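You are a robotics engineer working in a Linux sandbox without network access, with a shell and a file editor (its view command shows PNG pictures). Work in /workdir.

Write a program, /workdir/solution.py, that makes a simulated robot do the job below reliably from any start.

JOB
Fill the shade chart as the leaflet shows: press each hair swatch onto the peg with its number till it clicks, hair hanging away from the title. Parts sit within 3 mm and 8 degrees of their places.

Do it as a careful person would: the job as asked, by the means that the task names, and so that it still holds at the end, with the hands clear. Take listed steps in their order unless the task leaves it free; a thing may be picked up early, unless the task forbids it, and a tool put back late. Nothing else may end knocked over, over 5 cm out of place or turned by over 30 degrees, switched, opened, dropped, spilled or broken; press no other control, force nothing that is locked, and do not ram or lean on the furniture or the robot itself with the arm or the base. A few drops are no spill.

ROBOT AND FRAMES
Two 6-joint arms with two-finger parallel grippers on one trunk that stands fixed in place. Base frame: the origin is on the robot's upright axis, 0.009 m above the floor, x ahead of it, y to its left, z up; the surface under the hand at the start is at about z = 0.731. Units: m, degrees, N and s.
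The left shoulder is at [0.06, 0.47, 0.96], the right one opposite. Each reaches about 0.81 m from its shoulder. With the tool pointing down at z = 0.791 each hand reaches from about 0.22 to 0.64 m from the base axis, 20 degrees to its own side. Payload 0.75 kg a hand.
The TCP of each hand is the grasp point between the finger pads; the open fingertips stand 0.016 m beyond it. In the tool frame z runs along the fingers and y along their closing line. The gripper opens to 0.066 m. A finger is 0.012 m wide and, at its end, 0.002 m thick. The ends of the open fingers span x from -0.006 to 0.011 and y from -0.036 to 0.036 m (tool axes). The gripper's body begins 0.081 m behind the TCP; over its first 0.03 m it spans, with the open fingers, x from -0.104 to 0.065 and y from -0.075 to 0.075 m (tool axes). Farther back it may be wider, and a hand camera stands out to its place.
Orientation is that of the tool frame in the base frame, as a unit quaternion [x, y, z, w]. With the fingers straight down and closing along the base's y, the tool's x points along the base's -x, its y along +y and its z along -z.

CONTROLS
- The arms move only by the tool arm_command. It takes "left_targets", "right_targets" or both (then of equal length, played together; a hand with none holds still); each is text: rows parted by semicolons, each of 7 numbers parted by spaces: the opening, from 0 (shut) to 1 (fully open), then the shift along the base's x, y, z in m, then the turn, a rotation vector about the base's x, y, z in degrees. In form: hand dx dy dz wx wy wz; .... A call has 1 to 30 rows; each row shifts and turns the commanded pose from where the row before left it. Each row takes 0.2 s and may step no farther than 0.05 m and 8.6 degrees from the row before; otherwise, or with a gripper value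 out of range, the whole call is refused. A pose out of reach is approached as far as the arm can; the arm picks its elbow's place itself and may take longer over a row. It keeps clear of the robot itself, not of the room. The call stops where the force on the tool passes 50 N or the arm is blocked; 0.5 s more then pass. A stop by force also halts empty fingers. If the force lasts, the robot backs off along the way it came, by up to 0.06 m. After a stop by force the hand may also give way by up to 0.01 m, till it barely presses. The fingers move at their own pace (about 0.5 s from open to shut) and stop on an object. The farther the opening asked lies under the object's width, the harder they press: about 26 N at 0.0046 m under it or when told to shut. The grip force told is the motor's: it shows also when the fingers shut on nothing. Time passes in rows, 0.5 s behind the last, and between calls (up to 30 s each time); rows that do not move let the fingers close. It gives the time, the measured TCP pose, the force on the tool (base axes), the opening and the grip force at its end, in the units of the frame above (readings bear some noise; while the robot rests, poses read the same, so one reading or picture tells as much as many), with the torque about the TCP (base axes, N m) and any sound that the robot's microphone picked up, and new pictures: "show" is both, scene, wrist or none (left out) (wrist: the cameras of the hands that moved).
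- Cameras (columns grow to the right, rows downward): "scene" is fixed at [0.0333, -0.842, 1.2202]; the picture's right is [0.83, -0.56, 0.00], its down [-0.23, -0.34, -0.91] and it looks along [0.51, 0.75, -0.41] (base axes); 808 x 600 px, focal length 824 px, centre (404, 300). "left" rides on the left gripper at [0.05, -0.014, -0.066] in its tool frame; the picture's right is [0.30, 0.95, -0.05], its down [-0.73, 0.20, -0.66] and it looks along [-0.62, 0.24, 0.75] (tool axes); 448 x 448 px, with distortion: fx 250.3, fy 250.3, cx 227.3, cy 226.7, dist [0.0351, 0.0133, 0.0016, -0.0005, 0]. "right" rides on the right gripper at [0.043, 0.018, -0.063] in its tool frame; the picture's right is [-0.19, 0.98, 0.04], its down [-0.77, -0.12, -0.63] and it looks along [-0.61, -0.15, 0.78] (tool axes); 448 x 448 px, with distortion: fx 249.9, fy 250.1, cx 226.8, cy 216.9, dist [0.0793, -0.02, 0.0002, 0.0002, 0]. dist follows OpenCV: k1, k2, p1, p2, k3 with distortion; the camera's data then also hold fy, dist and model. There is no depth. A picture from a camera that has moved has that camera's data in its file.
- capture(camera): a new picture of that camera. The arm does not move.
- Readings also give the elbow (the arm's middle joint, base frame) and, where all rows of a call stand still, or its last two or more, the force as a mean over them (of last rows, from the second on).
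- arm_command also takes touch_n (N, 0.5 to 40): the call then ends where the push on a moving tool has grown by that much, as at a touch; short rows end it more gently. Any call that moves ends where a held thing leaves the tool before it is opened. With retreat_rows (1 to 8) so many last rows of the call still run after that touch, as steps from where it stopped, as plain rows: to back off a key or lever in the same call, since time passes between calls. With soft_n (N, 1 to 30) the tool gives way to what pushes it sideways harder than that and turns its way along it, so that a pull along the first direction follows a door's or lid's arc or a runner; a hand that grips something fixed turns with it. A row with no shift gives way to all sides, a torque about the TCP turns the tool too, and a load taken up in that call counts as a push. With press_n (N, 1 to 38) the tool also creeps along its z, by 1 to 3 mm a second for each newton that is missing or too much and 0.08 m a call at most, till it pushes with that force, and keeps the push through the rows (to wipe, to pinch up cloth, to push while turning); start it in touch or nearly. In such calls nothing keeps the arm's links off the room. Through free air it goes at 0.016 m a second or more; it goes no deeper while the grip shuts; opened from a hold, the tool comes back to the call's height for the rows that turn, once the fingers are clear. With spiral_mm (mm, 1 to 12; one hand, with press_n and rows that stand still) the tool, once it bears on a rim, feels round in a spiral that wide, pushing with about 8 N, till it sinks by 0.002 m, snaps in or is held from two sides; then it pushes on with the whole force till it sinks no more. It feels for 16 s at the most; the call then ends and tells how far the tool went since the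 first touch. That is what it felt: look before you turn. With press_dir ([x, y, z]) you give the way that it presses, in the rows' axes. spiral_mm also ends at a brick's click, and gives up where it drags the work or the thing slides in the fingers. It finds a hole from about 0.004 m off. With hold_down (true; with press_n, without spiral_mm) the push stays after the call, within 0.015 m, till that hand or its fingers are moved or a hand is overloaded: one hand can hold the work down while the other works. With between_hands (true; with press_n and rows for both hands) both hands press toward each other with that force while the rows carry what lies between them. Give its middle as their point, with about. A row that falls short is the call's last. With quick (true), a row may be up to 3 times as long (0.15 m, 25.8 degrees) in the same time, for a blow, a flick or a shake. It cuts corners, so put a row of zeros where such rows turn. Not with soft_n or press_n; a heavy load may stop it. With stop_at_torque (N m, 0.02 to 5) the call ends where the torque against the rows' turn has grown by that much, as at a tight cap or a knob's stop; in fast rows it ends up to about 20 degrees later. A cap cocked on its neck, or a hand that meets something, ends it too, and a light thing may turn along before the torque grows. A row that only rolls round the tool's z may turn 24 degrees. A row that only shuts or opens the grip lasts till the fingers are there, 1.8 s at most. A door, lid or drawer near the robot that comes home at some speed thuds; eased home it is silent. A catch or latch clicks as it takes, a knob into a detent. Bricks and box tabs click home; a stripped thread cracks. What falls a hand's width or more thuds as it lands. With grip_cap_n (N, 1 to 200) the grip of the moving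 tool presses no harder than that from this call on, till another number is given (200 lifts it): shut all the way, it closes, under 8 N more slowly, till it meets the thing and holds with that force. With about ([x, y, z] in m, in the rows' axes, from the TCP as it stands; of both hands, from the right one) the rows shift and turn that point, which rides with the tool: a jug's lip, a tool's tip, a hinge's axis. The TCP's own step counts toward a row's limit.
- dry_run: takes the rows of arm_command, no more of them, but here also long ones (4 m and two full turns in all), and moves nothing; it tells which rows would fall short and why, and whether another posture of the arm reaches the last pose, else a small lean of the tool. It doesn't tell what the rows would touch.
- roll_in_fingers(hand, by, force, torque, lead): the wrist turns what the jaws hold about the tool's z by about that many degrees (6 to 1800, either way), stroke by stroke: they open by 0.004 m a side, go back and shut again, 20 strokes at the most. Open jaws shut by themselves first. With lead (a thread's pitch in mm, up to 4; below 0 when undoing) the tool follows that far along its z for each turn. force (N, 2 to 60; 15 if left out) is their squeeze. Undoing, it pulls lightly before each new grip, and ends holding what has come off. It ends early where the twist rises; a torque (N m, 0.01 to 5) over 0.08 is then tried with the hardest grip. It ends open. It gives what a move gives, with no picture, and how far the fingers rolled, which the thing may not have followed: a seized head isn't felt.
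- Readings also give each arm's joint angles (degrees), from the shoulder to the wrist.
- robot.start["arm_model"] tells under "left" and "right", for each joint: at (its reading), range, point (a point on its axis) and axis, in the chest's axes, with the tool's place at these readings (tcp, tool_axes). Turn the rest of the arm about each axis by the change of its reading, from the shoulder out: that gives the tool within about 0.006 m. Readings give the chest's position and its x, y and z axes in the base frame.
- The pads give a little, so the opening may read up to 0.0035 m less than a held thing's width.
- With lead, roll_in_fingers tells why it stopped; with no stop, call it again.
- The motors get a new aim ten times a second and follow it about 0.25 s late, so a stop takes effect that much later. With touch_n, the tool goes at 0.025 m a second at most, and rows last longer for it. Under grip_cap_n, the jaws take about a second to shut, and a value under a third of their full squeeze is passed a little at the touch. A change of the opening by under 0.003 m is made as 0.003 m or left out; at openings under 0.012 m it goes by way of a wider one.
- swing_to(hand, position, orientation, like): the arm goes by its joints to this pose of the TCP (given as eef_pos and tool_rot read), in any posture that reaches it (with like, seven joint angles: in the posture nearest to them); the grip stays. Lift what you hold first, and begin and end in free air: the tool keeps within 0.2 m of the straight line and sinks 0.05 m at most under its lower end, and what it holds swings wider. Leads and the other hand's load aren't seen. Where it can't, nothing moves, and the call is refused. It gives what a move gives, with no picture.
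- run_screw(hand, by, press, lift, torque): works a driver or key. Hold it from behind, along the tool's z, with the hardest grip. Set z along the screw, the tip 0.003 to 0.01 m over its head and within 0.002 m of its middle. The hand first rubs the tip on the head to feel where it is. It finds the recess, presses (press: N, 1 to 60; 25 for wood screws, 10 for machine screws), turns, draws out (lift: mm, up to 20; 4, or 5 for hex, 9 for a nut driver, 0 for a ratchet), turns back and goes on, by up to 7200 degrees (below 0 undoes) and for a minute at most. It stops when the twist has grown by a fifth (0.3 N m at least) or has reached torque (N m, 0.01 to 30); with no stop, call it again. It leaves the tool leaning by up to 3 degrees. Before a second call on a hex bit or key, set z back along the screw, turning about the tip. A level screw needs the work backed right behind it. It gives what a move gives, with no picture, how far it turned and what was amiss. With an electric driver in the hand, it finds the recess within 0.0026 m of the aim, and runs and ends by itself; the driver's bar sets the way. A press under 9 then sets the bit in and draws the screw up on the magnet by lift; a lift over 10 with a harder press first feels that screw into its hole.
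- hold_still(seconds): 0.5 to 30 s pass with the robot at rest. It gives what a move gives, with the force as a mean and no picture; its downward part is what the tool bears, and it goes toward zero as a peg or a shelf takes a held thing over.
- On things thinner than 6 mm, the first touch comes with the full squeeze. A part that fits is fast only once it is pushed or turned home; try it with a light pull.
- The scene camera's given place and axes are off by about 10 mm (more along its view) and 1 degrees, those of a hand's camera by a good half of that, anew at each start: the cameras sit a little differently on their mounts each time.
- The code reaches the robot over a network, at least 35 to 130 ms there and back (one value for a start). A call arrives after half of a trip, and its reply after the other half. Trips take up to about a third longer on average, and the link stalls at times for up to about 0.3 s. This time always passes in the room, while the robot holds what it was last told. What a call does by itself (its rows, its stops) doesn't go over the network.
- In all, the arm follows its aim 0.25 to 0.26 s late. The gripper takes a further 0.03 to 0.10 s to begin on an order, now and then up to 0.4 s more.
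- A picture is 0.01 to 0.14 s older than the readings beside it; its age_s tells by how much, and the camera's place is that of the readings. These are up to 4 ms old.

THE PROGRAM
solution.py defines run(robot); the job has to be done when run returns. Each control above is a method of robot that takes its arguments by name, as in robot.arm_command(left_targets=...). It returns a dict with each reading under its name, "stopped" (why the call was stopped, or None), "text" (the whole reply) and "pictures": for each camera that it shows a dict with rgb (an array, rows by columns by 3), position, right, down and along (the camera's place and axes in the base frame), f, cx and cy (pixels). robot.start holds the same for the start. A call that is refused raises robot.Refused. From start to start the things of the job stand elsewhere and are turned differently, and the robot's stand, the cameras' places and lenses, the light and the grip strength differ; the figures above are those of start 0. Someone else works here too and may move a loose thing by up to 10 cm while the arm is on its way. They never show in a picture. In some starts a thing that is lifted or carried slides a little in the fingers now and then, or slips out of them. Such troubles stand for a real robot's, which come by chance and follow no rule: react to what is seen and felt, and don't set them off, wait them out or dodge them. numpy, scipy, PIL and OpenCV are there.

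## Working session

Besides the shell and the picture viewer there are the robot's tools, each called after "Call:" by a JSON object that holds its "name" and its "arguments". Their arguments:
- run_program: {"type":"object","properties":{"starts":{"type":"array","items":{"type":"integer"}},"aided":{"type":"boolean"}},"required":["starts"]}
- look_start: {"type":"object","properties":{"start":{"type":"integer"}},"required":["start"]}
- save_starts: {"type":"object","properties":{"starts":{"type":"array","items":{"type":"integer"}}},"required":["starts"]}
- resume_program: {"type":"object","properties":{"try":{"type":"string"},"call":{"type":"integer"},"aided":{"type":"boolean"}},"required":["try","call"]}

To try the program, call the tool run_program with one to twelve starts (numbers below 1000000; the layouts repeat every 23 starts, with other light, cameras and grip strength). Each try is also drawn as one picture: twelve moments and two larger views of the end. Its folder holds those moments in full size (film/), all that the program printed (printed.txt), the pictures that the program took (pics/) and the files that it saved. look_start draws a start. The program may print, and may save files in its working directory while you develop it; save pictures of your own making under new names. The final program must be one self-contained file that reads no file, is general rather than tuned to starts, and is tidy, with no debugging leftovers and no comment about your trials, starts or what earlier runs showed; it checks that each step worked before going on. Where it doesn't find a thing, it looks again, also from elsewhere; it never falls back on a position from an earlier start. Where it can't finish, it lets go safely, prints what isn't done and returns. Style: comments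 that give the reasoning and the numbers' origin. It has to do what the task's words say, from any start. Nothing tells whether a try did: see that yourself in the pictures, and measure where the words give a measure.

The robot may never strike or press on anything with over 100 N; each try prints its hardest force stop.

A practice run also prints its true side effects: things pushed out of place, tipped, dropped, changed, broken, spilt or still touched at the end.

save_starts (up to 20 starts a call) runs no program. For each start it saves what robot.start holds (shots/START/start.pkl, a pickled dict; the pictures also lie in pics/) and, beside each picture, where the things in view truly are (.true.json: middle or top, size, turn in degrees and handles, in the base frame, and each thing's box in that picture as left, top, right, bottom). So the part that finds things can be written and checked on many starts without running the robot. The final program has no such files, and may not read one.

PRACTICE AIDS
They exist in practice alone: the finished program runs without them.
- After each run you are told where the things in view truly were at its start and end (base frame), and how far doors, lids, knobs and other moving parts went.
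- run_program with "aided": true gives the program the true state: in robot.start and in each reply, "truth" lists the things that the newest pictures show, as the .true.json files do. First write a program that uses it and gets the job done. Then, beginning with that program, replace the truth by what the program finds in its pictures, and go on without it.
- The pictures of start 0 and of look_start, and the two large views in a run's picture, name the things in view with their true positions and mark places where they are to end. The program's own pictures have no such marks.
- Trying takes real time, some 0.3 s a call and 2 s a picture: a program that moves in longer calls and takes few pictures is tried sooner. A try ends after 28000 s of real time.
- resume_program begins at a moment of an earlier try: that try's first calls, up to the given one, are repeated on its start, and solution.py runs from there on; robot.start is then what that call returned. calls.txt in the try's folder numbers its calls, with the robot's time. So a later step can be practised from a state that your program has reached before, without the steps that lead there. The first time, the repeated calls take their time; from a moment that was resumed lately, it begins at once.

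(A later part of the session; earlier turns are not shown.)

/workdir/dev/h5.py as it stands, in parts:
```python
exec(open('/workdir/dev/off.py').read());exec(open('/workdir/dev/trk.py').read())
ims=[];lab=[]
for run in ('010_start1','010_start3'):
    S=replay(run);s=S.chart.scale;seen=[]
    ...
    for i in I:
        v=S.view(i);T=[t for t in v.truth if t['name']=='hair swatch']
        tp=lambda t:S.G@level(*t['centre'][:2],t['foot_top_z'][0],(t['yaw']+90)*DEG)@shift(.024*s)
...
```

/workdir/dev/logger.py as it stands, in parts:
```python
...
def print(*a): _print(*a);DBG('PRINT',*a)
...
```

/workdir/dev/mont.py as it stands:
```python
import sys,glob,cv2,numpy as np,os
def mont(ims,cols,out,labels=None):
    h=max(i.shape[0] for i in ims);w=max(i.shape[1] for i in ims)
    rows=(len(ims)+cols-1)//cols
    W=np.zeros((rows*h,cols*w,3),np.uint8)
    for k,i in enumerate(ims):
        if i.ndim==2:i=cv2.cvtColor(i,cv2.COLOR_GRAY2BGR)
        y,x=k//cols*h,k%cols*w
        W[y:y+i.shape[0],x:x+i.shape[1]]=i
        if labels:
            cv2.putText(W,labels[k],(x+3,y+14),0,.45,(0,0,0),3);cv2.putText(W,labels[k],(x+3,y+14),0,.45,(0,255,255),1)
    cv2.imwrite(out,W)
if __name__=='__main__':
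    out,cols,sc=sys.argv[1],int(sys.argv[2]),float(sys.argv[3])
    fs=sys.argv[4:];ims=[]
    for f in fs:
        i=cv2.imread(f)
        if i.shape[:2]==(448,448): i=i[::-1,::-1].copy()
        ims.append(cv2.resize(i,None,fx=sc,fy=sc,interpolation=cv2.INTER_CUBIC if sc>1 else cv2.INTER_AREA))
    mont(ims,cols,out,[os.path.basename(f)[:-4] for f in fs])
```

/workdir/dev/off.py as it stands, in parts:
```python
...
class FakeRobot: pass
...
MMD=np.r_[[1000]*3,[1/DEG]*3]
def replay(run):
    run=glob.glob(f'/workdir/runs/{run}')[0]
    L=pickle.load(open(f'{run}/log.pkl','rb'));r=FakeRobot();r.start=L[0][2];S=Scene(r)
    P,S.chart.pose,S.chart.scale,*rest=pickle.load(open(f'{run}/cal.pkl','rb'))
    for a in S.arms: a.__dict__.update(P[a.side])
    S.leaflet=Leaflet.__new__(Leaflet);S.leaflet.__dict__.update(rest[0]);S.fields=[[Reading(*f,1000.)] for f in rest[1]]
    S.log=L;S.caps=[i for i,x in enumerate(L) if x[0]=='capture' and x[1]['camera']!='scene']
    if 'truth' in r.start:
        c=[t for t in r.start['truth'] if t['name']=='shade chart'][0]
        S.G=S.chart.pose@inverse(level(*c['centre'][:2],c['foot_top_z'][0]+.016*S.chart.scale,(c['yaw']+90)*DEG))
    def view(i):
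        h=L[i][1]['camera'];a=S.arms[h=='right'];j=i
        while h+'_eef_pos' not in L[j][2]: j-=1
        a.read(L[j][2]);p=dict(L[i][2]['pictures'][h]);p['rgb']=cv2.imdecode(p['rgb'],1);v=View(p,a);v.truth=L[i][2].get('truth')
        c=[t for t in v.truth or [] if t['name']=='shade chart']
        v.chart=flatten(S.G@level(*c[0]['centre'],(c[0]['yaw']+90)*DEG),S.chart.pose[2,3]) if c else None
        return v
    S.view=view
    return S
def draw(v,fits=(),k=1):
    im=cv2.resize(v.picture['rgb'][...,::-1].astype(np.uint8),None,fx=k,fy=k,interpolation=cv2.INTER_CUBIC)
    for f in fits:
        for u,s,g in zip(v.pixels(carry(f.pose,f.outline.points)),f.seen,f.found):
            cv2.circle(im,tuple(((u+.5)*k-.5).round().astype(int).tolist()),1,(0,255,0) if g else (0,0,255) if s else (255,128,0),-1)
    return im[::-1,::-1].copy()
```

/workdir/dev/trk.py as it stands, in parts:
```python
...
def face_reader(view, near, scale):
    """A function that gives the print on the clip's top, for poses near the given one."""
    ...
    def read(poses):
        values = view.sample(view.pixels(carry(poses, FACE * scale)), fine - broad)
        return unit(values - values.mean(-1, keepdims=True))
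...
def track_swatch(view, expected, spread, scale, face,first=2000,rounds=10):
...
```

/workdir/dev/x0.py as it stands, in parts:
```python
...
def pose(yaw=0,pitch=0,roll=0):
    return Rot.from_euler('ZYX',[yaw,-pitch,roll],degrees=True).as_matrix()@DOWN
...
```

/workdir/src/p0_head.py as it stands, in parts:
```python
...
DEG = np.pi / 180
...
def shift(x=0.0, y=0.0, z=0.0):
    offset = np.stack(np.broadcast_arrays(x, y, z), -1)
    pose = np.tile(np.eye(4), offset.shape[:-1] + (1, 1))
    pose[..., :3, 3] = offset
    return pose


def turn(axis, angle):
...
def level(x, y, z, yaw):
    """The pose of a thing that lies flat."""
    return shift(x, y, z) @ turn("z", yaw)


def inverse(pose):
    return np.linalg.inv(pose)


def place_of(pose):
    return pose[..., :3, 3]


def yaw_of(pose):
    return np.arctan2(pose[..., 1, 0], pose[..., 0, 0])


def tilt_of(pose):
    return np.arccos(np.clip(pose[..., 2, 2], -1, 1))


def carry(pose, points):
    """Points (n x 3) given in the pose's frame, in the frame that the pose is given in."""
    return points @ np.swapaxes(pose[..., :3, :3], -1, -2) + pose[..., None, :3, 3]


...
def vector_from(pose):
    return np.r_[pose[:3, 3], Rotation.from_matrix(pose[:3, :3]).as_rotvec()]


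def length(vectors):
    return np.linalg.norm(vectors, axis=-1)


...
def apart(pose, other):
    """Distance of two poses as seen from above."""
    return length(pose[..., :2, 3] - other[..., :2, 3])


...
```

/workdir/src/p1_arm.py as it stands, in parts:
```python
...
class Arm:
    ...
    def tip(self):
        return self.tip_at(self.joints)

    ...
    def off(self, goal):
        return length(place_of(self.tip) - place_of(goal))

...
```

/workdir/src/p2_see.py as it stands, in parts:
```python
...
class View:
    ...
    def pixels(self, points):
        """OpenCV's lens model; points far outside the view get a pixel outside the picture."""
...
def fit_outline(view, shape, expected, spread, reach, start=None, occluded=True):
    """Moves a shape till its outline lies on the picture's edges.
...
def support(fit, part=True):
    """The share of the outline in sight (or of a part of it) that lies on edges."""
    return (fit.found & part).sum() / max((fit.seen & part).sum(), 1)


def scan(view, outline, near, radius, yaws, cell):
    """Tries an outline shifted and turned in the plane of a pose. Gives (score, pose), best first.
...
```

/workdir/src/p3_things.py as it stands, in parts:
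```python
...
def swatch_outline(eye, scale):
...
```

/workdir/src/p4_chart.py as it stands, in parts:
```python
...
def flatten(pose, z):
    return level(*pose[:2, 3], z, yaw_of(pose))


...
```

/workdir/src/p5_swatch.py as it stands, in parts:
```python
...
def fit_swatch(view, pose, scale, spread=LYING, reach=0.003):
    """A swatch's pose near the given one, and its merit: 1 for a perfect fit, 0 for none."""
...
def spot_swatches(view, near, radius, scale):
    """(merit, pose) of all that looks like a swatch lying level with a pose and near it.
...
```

View /workdir/v/m.png

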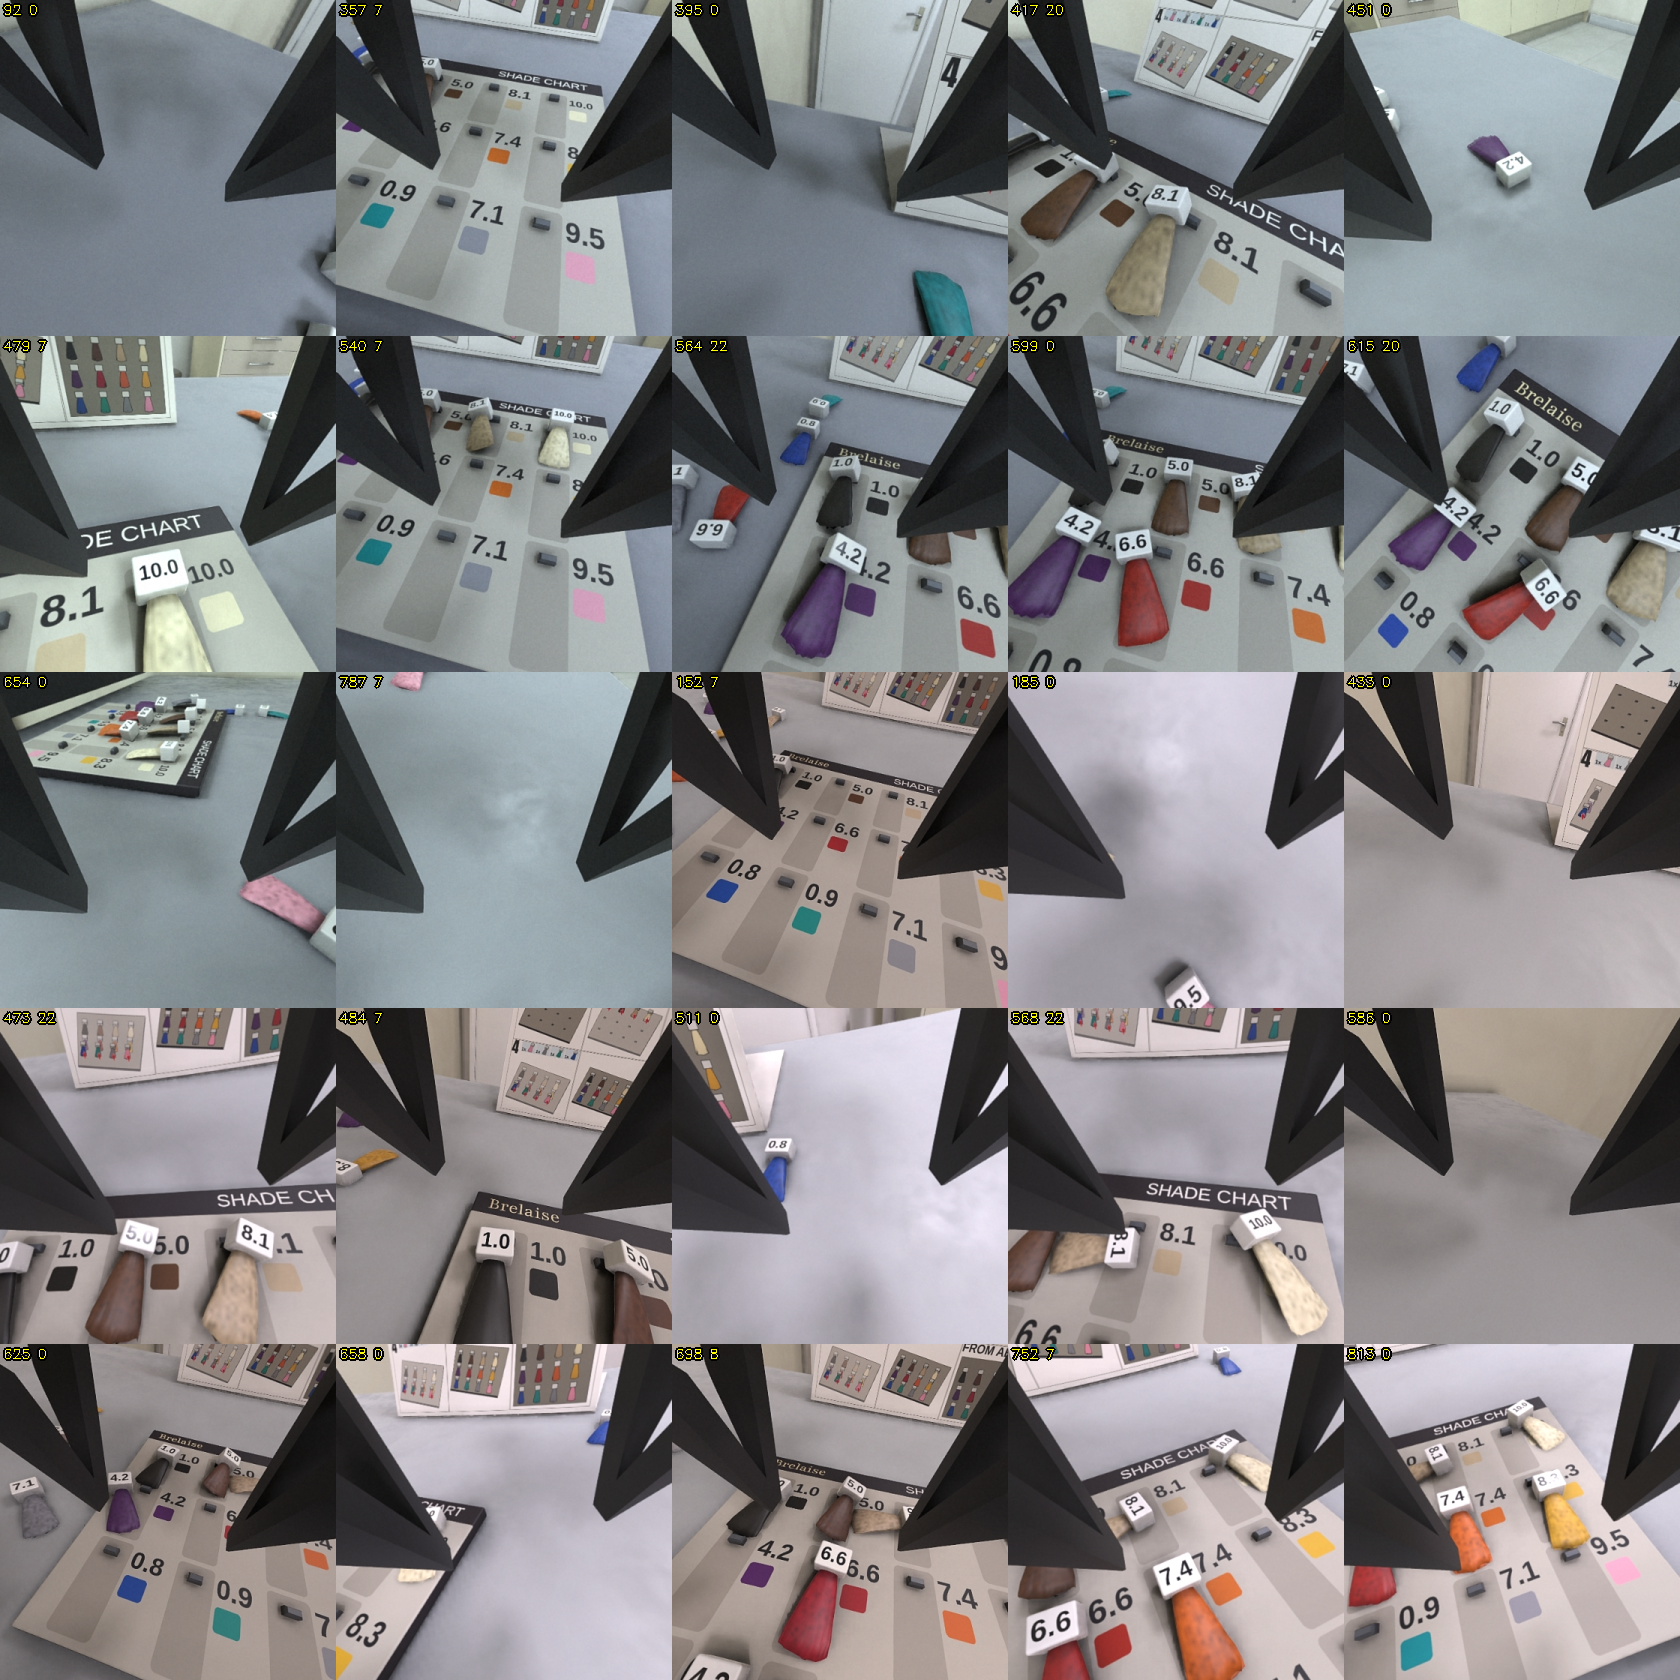

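```bash
cd /workdir && cat > dev/h6.py <<'E'
exec(open('/workdir/dev/off.py').read());exec(open('/workdir/dev/trk.py').read())
# (run, view showing the tilted swatch, approx pixel (in montage tile), pre-pick view)
CASES=[('010_start1',417,(160,205),385),('010_start1',479,(160,235),440),('010_start1',564,(175,215),552),('010_start1',599,(125,210),587),('010_start1',599,(70,188),552),('010_start1',615,(200,255),587),('010_start1',615,(160,78),80),('010_start1',540,(145,75),385),('010_start1',540,(228,80),440),
('010_start3',473,(140,225),423),('010_start3',473,(255,230),463),('010_start3',484,(160,232),141),('010_start3',568,(250,215),558),('010_start3',568,(115,240),463),('010_start3',698,(160,215),690),('010_start3',752,(165,230),717),('010_start3',752,(125,160),463),('010_start3',813,(108,155),717),('010_start3',813,(208,138),803),('010_start3',625,(120,132),615)]
SS={};ims=[];lab=[]
for run,i,px,ip in CASES:
    if run not in SS: SS={run:replay(run)}
    S=SS[run];s=S.chart.scale
    ip=max(c for c in S.caps if c<=ip+2 and S.view(c).width>.05);u=S.view(ip)
    tp=lambda t:S.G@level(*t['centre'][:2],t['foot_top_z'][0],(t['yaw']+90)*DEG)@shift(.024*s)
    Q=min((tp(t) for t in u.truth if t['name']=='hair swatch'),key=lambda Q:apart(Q,u.tip@shift(z=.05)))
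    Q=flatten(Q,S.chart.table if Q[2,3]<S.chart.table+.008 else S.chart.pose[2,3]);Q=spot_swatches(u,Q,.015,s)[0][1];face=face_reader(u,Q,s)(Q)
    v=S.view(i);px=447-np.array(px)/.75
    t=min((t for t in v.truth if t['name']=='hair swatch'),key=lambda t:length(v.pixels(place_of(tp(t))+.02*Z)-px))
    eye,axis=place_of(v.pose),v.pose[:3,2];h=S.chart.pose[2,3]
    C=scan(v,swatch_outline(5*Z,s),shift(*eye+axis*(h-eye[2])/axis[2]),.19,np.arange(0,360,10)*DEG,.0015)
    near=[(k,c) for k,c in enumerate(C) if apart(c[1],tp(t))<.02 and abs(yaw_of(inverse(c[1])@tp(t)))<.7]
    print(run,i,t['tilt'],end=' ')
    if not near: print('no cand');continue
    k,(sc,p)=near[0]
    f,m=track_swatch(v,p,np.array([.005,.005,.005,12*DEG,8*DEG,10*DEG]),s,face,6000,14)
    ff=fit_outline(v,lambda e:swatch_outline(e,s),f,[.001]*3+[2*DEG]*3,3)
    print('rank',k,'score %.2f ncc %.2f sup %.2f tilt %.0f'%(sc,m,support(ff),tilt_of(f)/DEG),(place_of(f@shift(-.024*s,0,.0085*s))-place_of(S.G@shift(*t['centre'])))*1000,vector_from(inverse(p)@f)*MMD)
    ims.append(draw(v,[ff]));lab.append(str(i))
mont([cv2.resize(i,None,fx=.75,fy=.75,interpolation=cv2.INTER_AREA) for i in ims],5,'/workdir/v/m.png',lab)
E
python3 dev/h6.py
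```

```text
010_start1 417 20 rank 0 score 0.76 ncc 0.96 sup 0.89 tilt 18 [-0.19  0.27  0.77] [ -5.29  -5.02   5.01 -18.37   1.41  -7.5 ]
010_start1 479 7 rank 0 score 0.72 ncc 0.95 sup 0.81 tilt 10 [-0.56  0.24 -0.39] [-3.01  1.47  8.   -1.27 -9.89  0.48]
010_start1 564 22 rank 1 score 0.87 ncc 0.92 sup 0.99 tilt 23 [0.47 0.1  0.41] [-3.55  3.7   5.11 23.16  1.18  7.03]
010_start1 599 0 rank 0 score 0.95 ncc 0.98 sup 0.99 tilt 1 [ 0.62  0.66 -0.7 ] [ 0.28 -1.41 -0.66 -0.31 -0.41 -3.26]
010_start1 599 22 rank 3 score 0.71 ncc 0.97 sup 0.91 tilt 27 [-0.08  1.15 -0.03] [-2.27  6.75  5.01 26.63  1.36  7.94]
010_start1 615 20 rank 0 score 0.83 ncc 0.95 sup 0.97 tilt 20 [-0.19  0.58 -0.47] [-0.24  4.93  3.93 20.3   1.11  5.84]
010_start1 615 22 rank 1 score 0.80 ncc 0.95 sup 0.95 tilt 22 [ 1.06  1.27 -1.23] [ -3.52  -6.53   3.56 -21.84   0.64  -6.7 ]
010_start1 540 19 rank 2 score 0.72 ncc 0.82 sup 0.91 tilt 18 [-2.24 -0.45  1.67] [ -7.52  -4.47   5.36 -18.34   2.51  -6.6 ]
010_start1 540 7 rank 0 score 0.82 ncc 0.93 sup 0.96 tilt 9 [-1.72 -0.43 -0.3 ] [-0.38  1.7   7.84 -0.42 -9.35  1.01]
010_start3 473 22 rank 0 score 0.89 ncc 0.57 sup 0.99 tilt 21 [-0.5  -1.75  2.28] [-1.83  1.43  7.58 21.47 -0.97  1.7 ]
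010_start3 473 22 rank 1 score 0.81 ncc 0.98 sup 0.91 tilt 22 [ 1.61 -1.67 -1.88] [-2.61  4.02  3.62 22.11 -1.42  1.69]
010_start3 484 7 rank 0 score 0.70 ncc 0.98 sup 0.98 tilt 8 [-0.65 -0.85 -0.05] [-3.75 -0.13  5.95 -3.22 -6.79 -4.13]
010_start3 568 22 rank 0 score 0.81 ncc 0.87 sup 0.91 tilt 22 [ 1.67 -1.32 -1.82] [-0.8   4.07  3.38 21.6   0.24  6.61]
010_start3 568 0 rank 1 score 0.63 ncc 0.81 sup 1.00 tilt 1 [ 0.22 -1.13  2.15] [0.01 2.81 2.03 0.46 0.98 1.11]
010_start3 698 8 rank 0 score 0.92 ncc 0.53 sup 0.98 tilt 12 [-0.64 -0.98  0.41] [-1.41  0.71  7.1   8.93 -8.53 -1.3 ]
010_start3 752 7 rank 0 score 0.88 ncc 0.97 sup 0.90 tilt 16 [ 1.94 -1.73 -2.84] [  0.79   1.27   6.73   1.82 -15.64   2.3 ]
010_start3 752 0 rank 23 score 0.46 ncc 0.93 sup 0.89 tilt 2 [ 1.32 -0.79 -0.86] [-0.01 -1.38 -0.09  1.07 -1.3   1.18]
010_start3 813 7 rank 2 score 0.71 ncc 0.97 sup 0.89 tilt 11 [ 1.18 -1.14 -1.9 ] [ -3.63   0.02   5.58   0.93 -10.56   1.31]
010_start3 813 0 rank 1 score 0.88 ncc 0.81 sup 0.94 tilt 3 [ 2.39 -2.65 -1.72] [ 0.19 -1.09 -0.63 -1.59 -2.09 -1.56]
010_start3 625 0 rank 1 score 0.89 ncc 0.92 sup 0.97 tilt 1 [-2.29 -1.66  0.66] [-2.34  0.68  1.3   0.36 -0.99 -0.42]
```

```bash
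cd /workdir && python3 - <<'E'
t=open('dev/h6.py').read()
t=t.replace("    ims.append(draw(v,[ff]))","""    pf,mf=fit_swatch(v,p,s)
    R=[];t0=time.time()
    for roll,pitch,lift in ((0,-7,.0062),(21,0,.0043),(-21,0,.0043)):
        q=p@shift(z=lift*s)@turn('x',roll*DEG)@turn('y',pitch*DEG)
        mid=np.array([[-.005,0,.012]])*s;a,b=carry(p,mid)[0],carry(q,mid)[0];ray=a-eye;q=shift(*a+ray*(b[2]-a[2])/ray[2]-b)@q
        for yaw in (0,roll/3) if roll else (0,):
            R.append(fit_swatch(v,q@turn('z',yaw*DEG),s,[.005,.005,.001,3*DEG,2*DEG,10*DEG]))
    g,mg=max(R,key=lambda r:r[1])
    print('        flat %.2f tilted %.2f'%(mf,mg),vector_from(inverse(f)@g)*MMD,np.array([r[1] for r in R]),'%.2fs'%(time.time()-t0))
    g,m=track_swatch(v,p,np.array([.005,.005,.005,12*DEG,8*DEG,10*DEG]),s,face*0,6000,14);g,mg=fit_swatch(v,g,s,[.002]*3+[3*DEG]*3,.001)
    print('        edges only %.2f'%mg,vector_from(inverse(f)@g)*MMD)
    ims.append(draw(v,[ff]))""")
open('dev/h7.py','w').write(t)
E
python3 dev/h7.py
```

```text
010_start1 417 20 rank 0 score 0.76 ncc 0.96 sup 0.89 tilt 18 [-0.19  0.27  0.77] [ -5.29  -5.02   5.01 -18.37   1.41  -7.5 ]
        flat 0.49 tilted 0.91 [ 0.23  0.08 -0.09  0.77 -1.19 -0.63] [0.58 0.46 0.54 0.7  0.91] 0.09s
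        edges only 0.91 [ 0.22  0.1  -0.1   0.85 -1.13 -0.58]
010_start1 479 7 rank 0 score 0.72 ncc 0.95 sup 0.81 tilt 10 [-0.56  0.24 -0.39] [-3.01  1.47  8.   -1.27 -9.89  0.48]
        flat 0.67 tilted 0.81 [-0.33  0.42  0.4   1.18  1.41  0.57] [0.81 0.51 0.53 0.47 0.75] 0.11s
        edges only 0.80 [-0.32  0.23  0.62  0.27  1.16  0.28]
010_start1 564 22 rank 1 score 0.87 ncc 0.92 sup 0.99 tilt 23 [0.47 0.1  0.41] [-3.55  3.7   5.11 23.16  1.18  7.03]
        flat 0.57 tilted 0.95 [ 0.58  0.25  0.79 -2.78 -1.65  0.45] [0.76 0.65 0.95 0.57 0.53] 0.09s
        edges only 0.98 [-0.23  0.77  1.72 -2.24 -0.21  0.14]
010_start1 599 0 rank 0 score 0.95 ncc 0.98 sup 0.99 tilt 1 [ 0.62  0.66 -0.7 ] [ 0.28 -1.41 -0.66 -0.31 -0.41 -3.26]
        flat 0.99 tilted 0.99 [-0.37  0.79  2.13  3.6  -1.57  1.  ] [0.98 0.99 0.99 0.63 0.98] 0.09s
        edges only 0.99 [-0.22  0.1   1.89  0.67 -1.79  0.11]
010_start1 599 22 rank 3 score 0.71 ncc 0.97 sup 0.91 tilt 27 [-0.08  1.15 -0.03] [-2.27  6.75  5.01 26.63  1.36  7.94]
        flat 0.59 tilted 0.59 [ -0.03 -11.65   5.83 -48.83  -2.24  -8.62] [0.57 0.56 0.5  0.59 0.56] 0.09s
        edges only 0.90 [ 0.24 -0.45  2.03 -1.98 -0.59 -0.42]
010_start1 615 20 rank 0 score 0.83 ncc 0.95 sup 0.97 tilt 20 [-0.19  0.58 -0.47] [-0.24  4.93  3.93 20.3   1.11  5.84]
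        flat 0.53 tilted 0.98 [ 0.3   1.18  1.65 -1.57 -0.01  0.51] [0.71 0.72 0.98 0.49 0.44] 0.08s
        edges only 0.98 [ 0.31  1.26  1.76 -1.56  0.    0.52]
010_start1 615 22 rank 1 score 0.80 ncc 0.95 sup 0.95 tilt 22 [ 1.06  1.27 -1.23] [ -3.52  -6.53   3.56 -21.84   0.64  -6.7 ]
        flat 0.59 tilted 0.94 [-0.15 -0.67  0.48  1.9  -0.57 -1.16] [0.56 0.53 0.39 0.93 0.94] 0.08s
        edges only 0.93 [-0.21 -0.69  0.47  1.8  -0.34 -0.96]
010_start1 540 19 rank 2 score 0.72 ncc 0.82 sup 0.91 tilt 18 [-2.24 -0.45  1.67] [ -7.52  -4.47   5.36 -18.34   2.51  -6.6 ]
        flat 0.55 tilted 0.92 [ 2.23  0.51 -0.55  1.41 -1.36 -0.35] [0.74 0.7  0.7  0.89 0.92] 0.08s
        edges only 0.93 [ 2.47  0.67 -0.66  2.09 -1.39 -0.25]
010_start1 540 7 rank 0 score 0.82 ncc 0.93 sup 0.96 tilt 9 [-1.72 -0.43 -0.3 ] [-0.38  1.7   7.84 -0.42 -9.35  1.01]
        flat 0.69 tilted 0.71 [ -7.77  -4.88  -2.88 -13.72  10.09  -5.83] [0.68 0.69 0.62 0.67 0.71] 0.09s
        edges only 0.99 [ 2.89 -0.64 -2.46 -1.23  2.55 -0.79]
010_start3 473 22 rank 0 score 0.89 ncc 0.57 sup 0.99 tilt 21 [-0.5  -1.75  2.28] [-1.83  1.43  7.58 21.47 -0.97  1.7 ]
        flat 0.52 tilted 0.99 [ 0.15  0.18 -2.35  0.24  0.86  0.2 ] [0.73 0.99 0.99 0.63 0.63] 0.09s
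        edges only 0.99 [ 0.11  0.19 -2.01  0.24  0.51  0.2 ]
010_start3 473 22 rank 1 score 0.81 ncc 0.98 sup 0.91 tilt 22 [ 1.61 -1.67 -1.88] [-2.61  4.02  3.62 22.11 -1.42  1.69]
        flat 0.44 tilted 0.92 [-0.78  0.65  1.59 -1.36  0.52 -0.01] [0.66 0.92 0.91 0.27 0.54] 0.09s
        edges only 0.91 [-0.79  0.74  1.73 -1.27  0.3   0.1 ]
010_start3 484 7 rank 0 score 0.70 ncc 0.98 sup 0.98 tilt 8 [-0.65 -0.85 -0.05] [-3.75 -0.13  5.95 -3.22 -6.79 -4.13]
        flat 0.78 tilted 0.98 [ 0.35  0.12 -0.16 -0.08 -0.76  0.47] [0.98 0.81 0.96 0.56 0.98] 0.08s
        edges only 0.86 [-1.33  0.08 -1.64 -0.1  15.25 -0.92]
010_start3 568 22 rank 0 score 0.81 ncc 0.87 sup 0.91 tilt 22 [ 1.67 -1.32 -1.82] [-0.8   4.07  3.38 21.6   0.24  6.61]
        flat 0.57 tilted 0.93 [ 0.02  0.97  1.   -1.01 -0.58  0.94] [0.68 0.74 0.93 0.52 0.5 ] 0.09s
        edges only 0.93 [-0.1   1.27  1.27 -0.86 -0.38  0.78]
010_start3 568 0 rank 1 score 0.63 ncc 0.81 sup 1.00 tilt 1 [ 0.22 -1.13  2.15] [0.01 2.81 2.03 0.46 0.98 1.11]
        flat 0.74 tilted 0.80 [ 1.14  0.41  1.57 12.97 -0.63 -1.5 ] [0.75 0.8  0.6  0.73 0.49] 0.09s
        edges only 0.97 [ 0.39 -0.1   0.24  0.64  1.22 -0.11]
010_start3 698 8 rank 0 score 0.92 ncc 0.53 sup 0.98 tilt 12 [-0.64 -0.98  0.41] [-1.41  0.71  7.1   8.93 -8.53 -1.3 ]
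        flat 0.60 tilted 0.98 [ 0.09 -0.92 -0.57 -5.53  0.16 -1.15] [0.98 0.96 0.96 0.48 0.94] 0.09s
        edges only 0.98 [ 0.09 -0.89 -0.43 -5.42 -0.01 -1.12]
010_start3 752 7 rank 0 score 0.88 ncc 0.97 sup 0.90 tilt 16 [ 1.94 -1.73 -2.84] [  0.79   1.27   6.73   1.82 -15.64   2.3 ]
        flat 0.69 tilted 0.98 [-1.85 -0.24  1.53 -2.73  8.05 -1.64] [0.98 0.6  0.94 0.69 0.77] 0.09s
        edges only 0.97 [-1.78 -0.01  1.46 -1.24  7.77 -1.4 ]
010_start3 752 0 rank 23 score 0.46 ncc 0.93 sup 0.89 tilt 2 [ 1.32 -0.79 -0.86] [-0.01 -1.38 -0.09  1.07 -1.3   1.18]
        flat 0.00 tilted 0.00 [ 0.67 -3.16  3.22 -0.76 -2.83 -4.31] [0. 0. 0. 0. 0.] 0.08s
        edges only 0.00 [ 0.16 -0.21  0.13  0.96  0.75 -0.31]
010_start3 813 7 rank 2 score 0.71 ncc 0.97 sup 0.89 tilt 11 [ 1.18 -1.14 -1.9 ] [ -3.63   0.02   5.58   0.93 -10.56   1.31]
        flat 0.72 tilted 0.89 [-0.35  0.09  0.83  0.85  0.78  0.05] [0.89 0.74 0.75 0.61 0.61] 0.09s
        edges only 0.90 [-0.24  0.12  1.01  1.23 -0.07  0.08]
010_start3 813 0 rank 1 score 0.88 ncc 0.81 sup 0.94 tilt 3 [ 2.39 -2.65 -1.72] [ 0.19 -1.09 -0.63 -1.59 -2.09 -1.56]
        flat 0.93 tilted 0.94 [-2.4   1.57  3.97  1.3  -1.42  0.88] [0.94 0.69 0.79 0.48 0.67] 0.08s
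        edges only 0.95 [-2.21  1.4   3.48  1.2  -1.04  0.75]
010_start3 625 0 rank 1 score 0.89 ncc 0.92 sup 0.97 tilt 1 [-2.29 -1.66  0.66] [-2.34  0.68  1.3   0.36 -0.99 -0.42]
        flat 0.91 tilted 0.98 [-1.52  1.33  1.37  5.29  1.85  2.07] [0.96 0.98 0.98 0.96 0.95] 0.08s
        edges only 0.95 [-1.48  0.12  1.29 -0.43  1.92  0.45]
```

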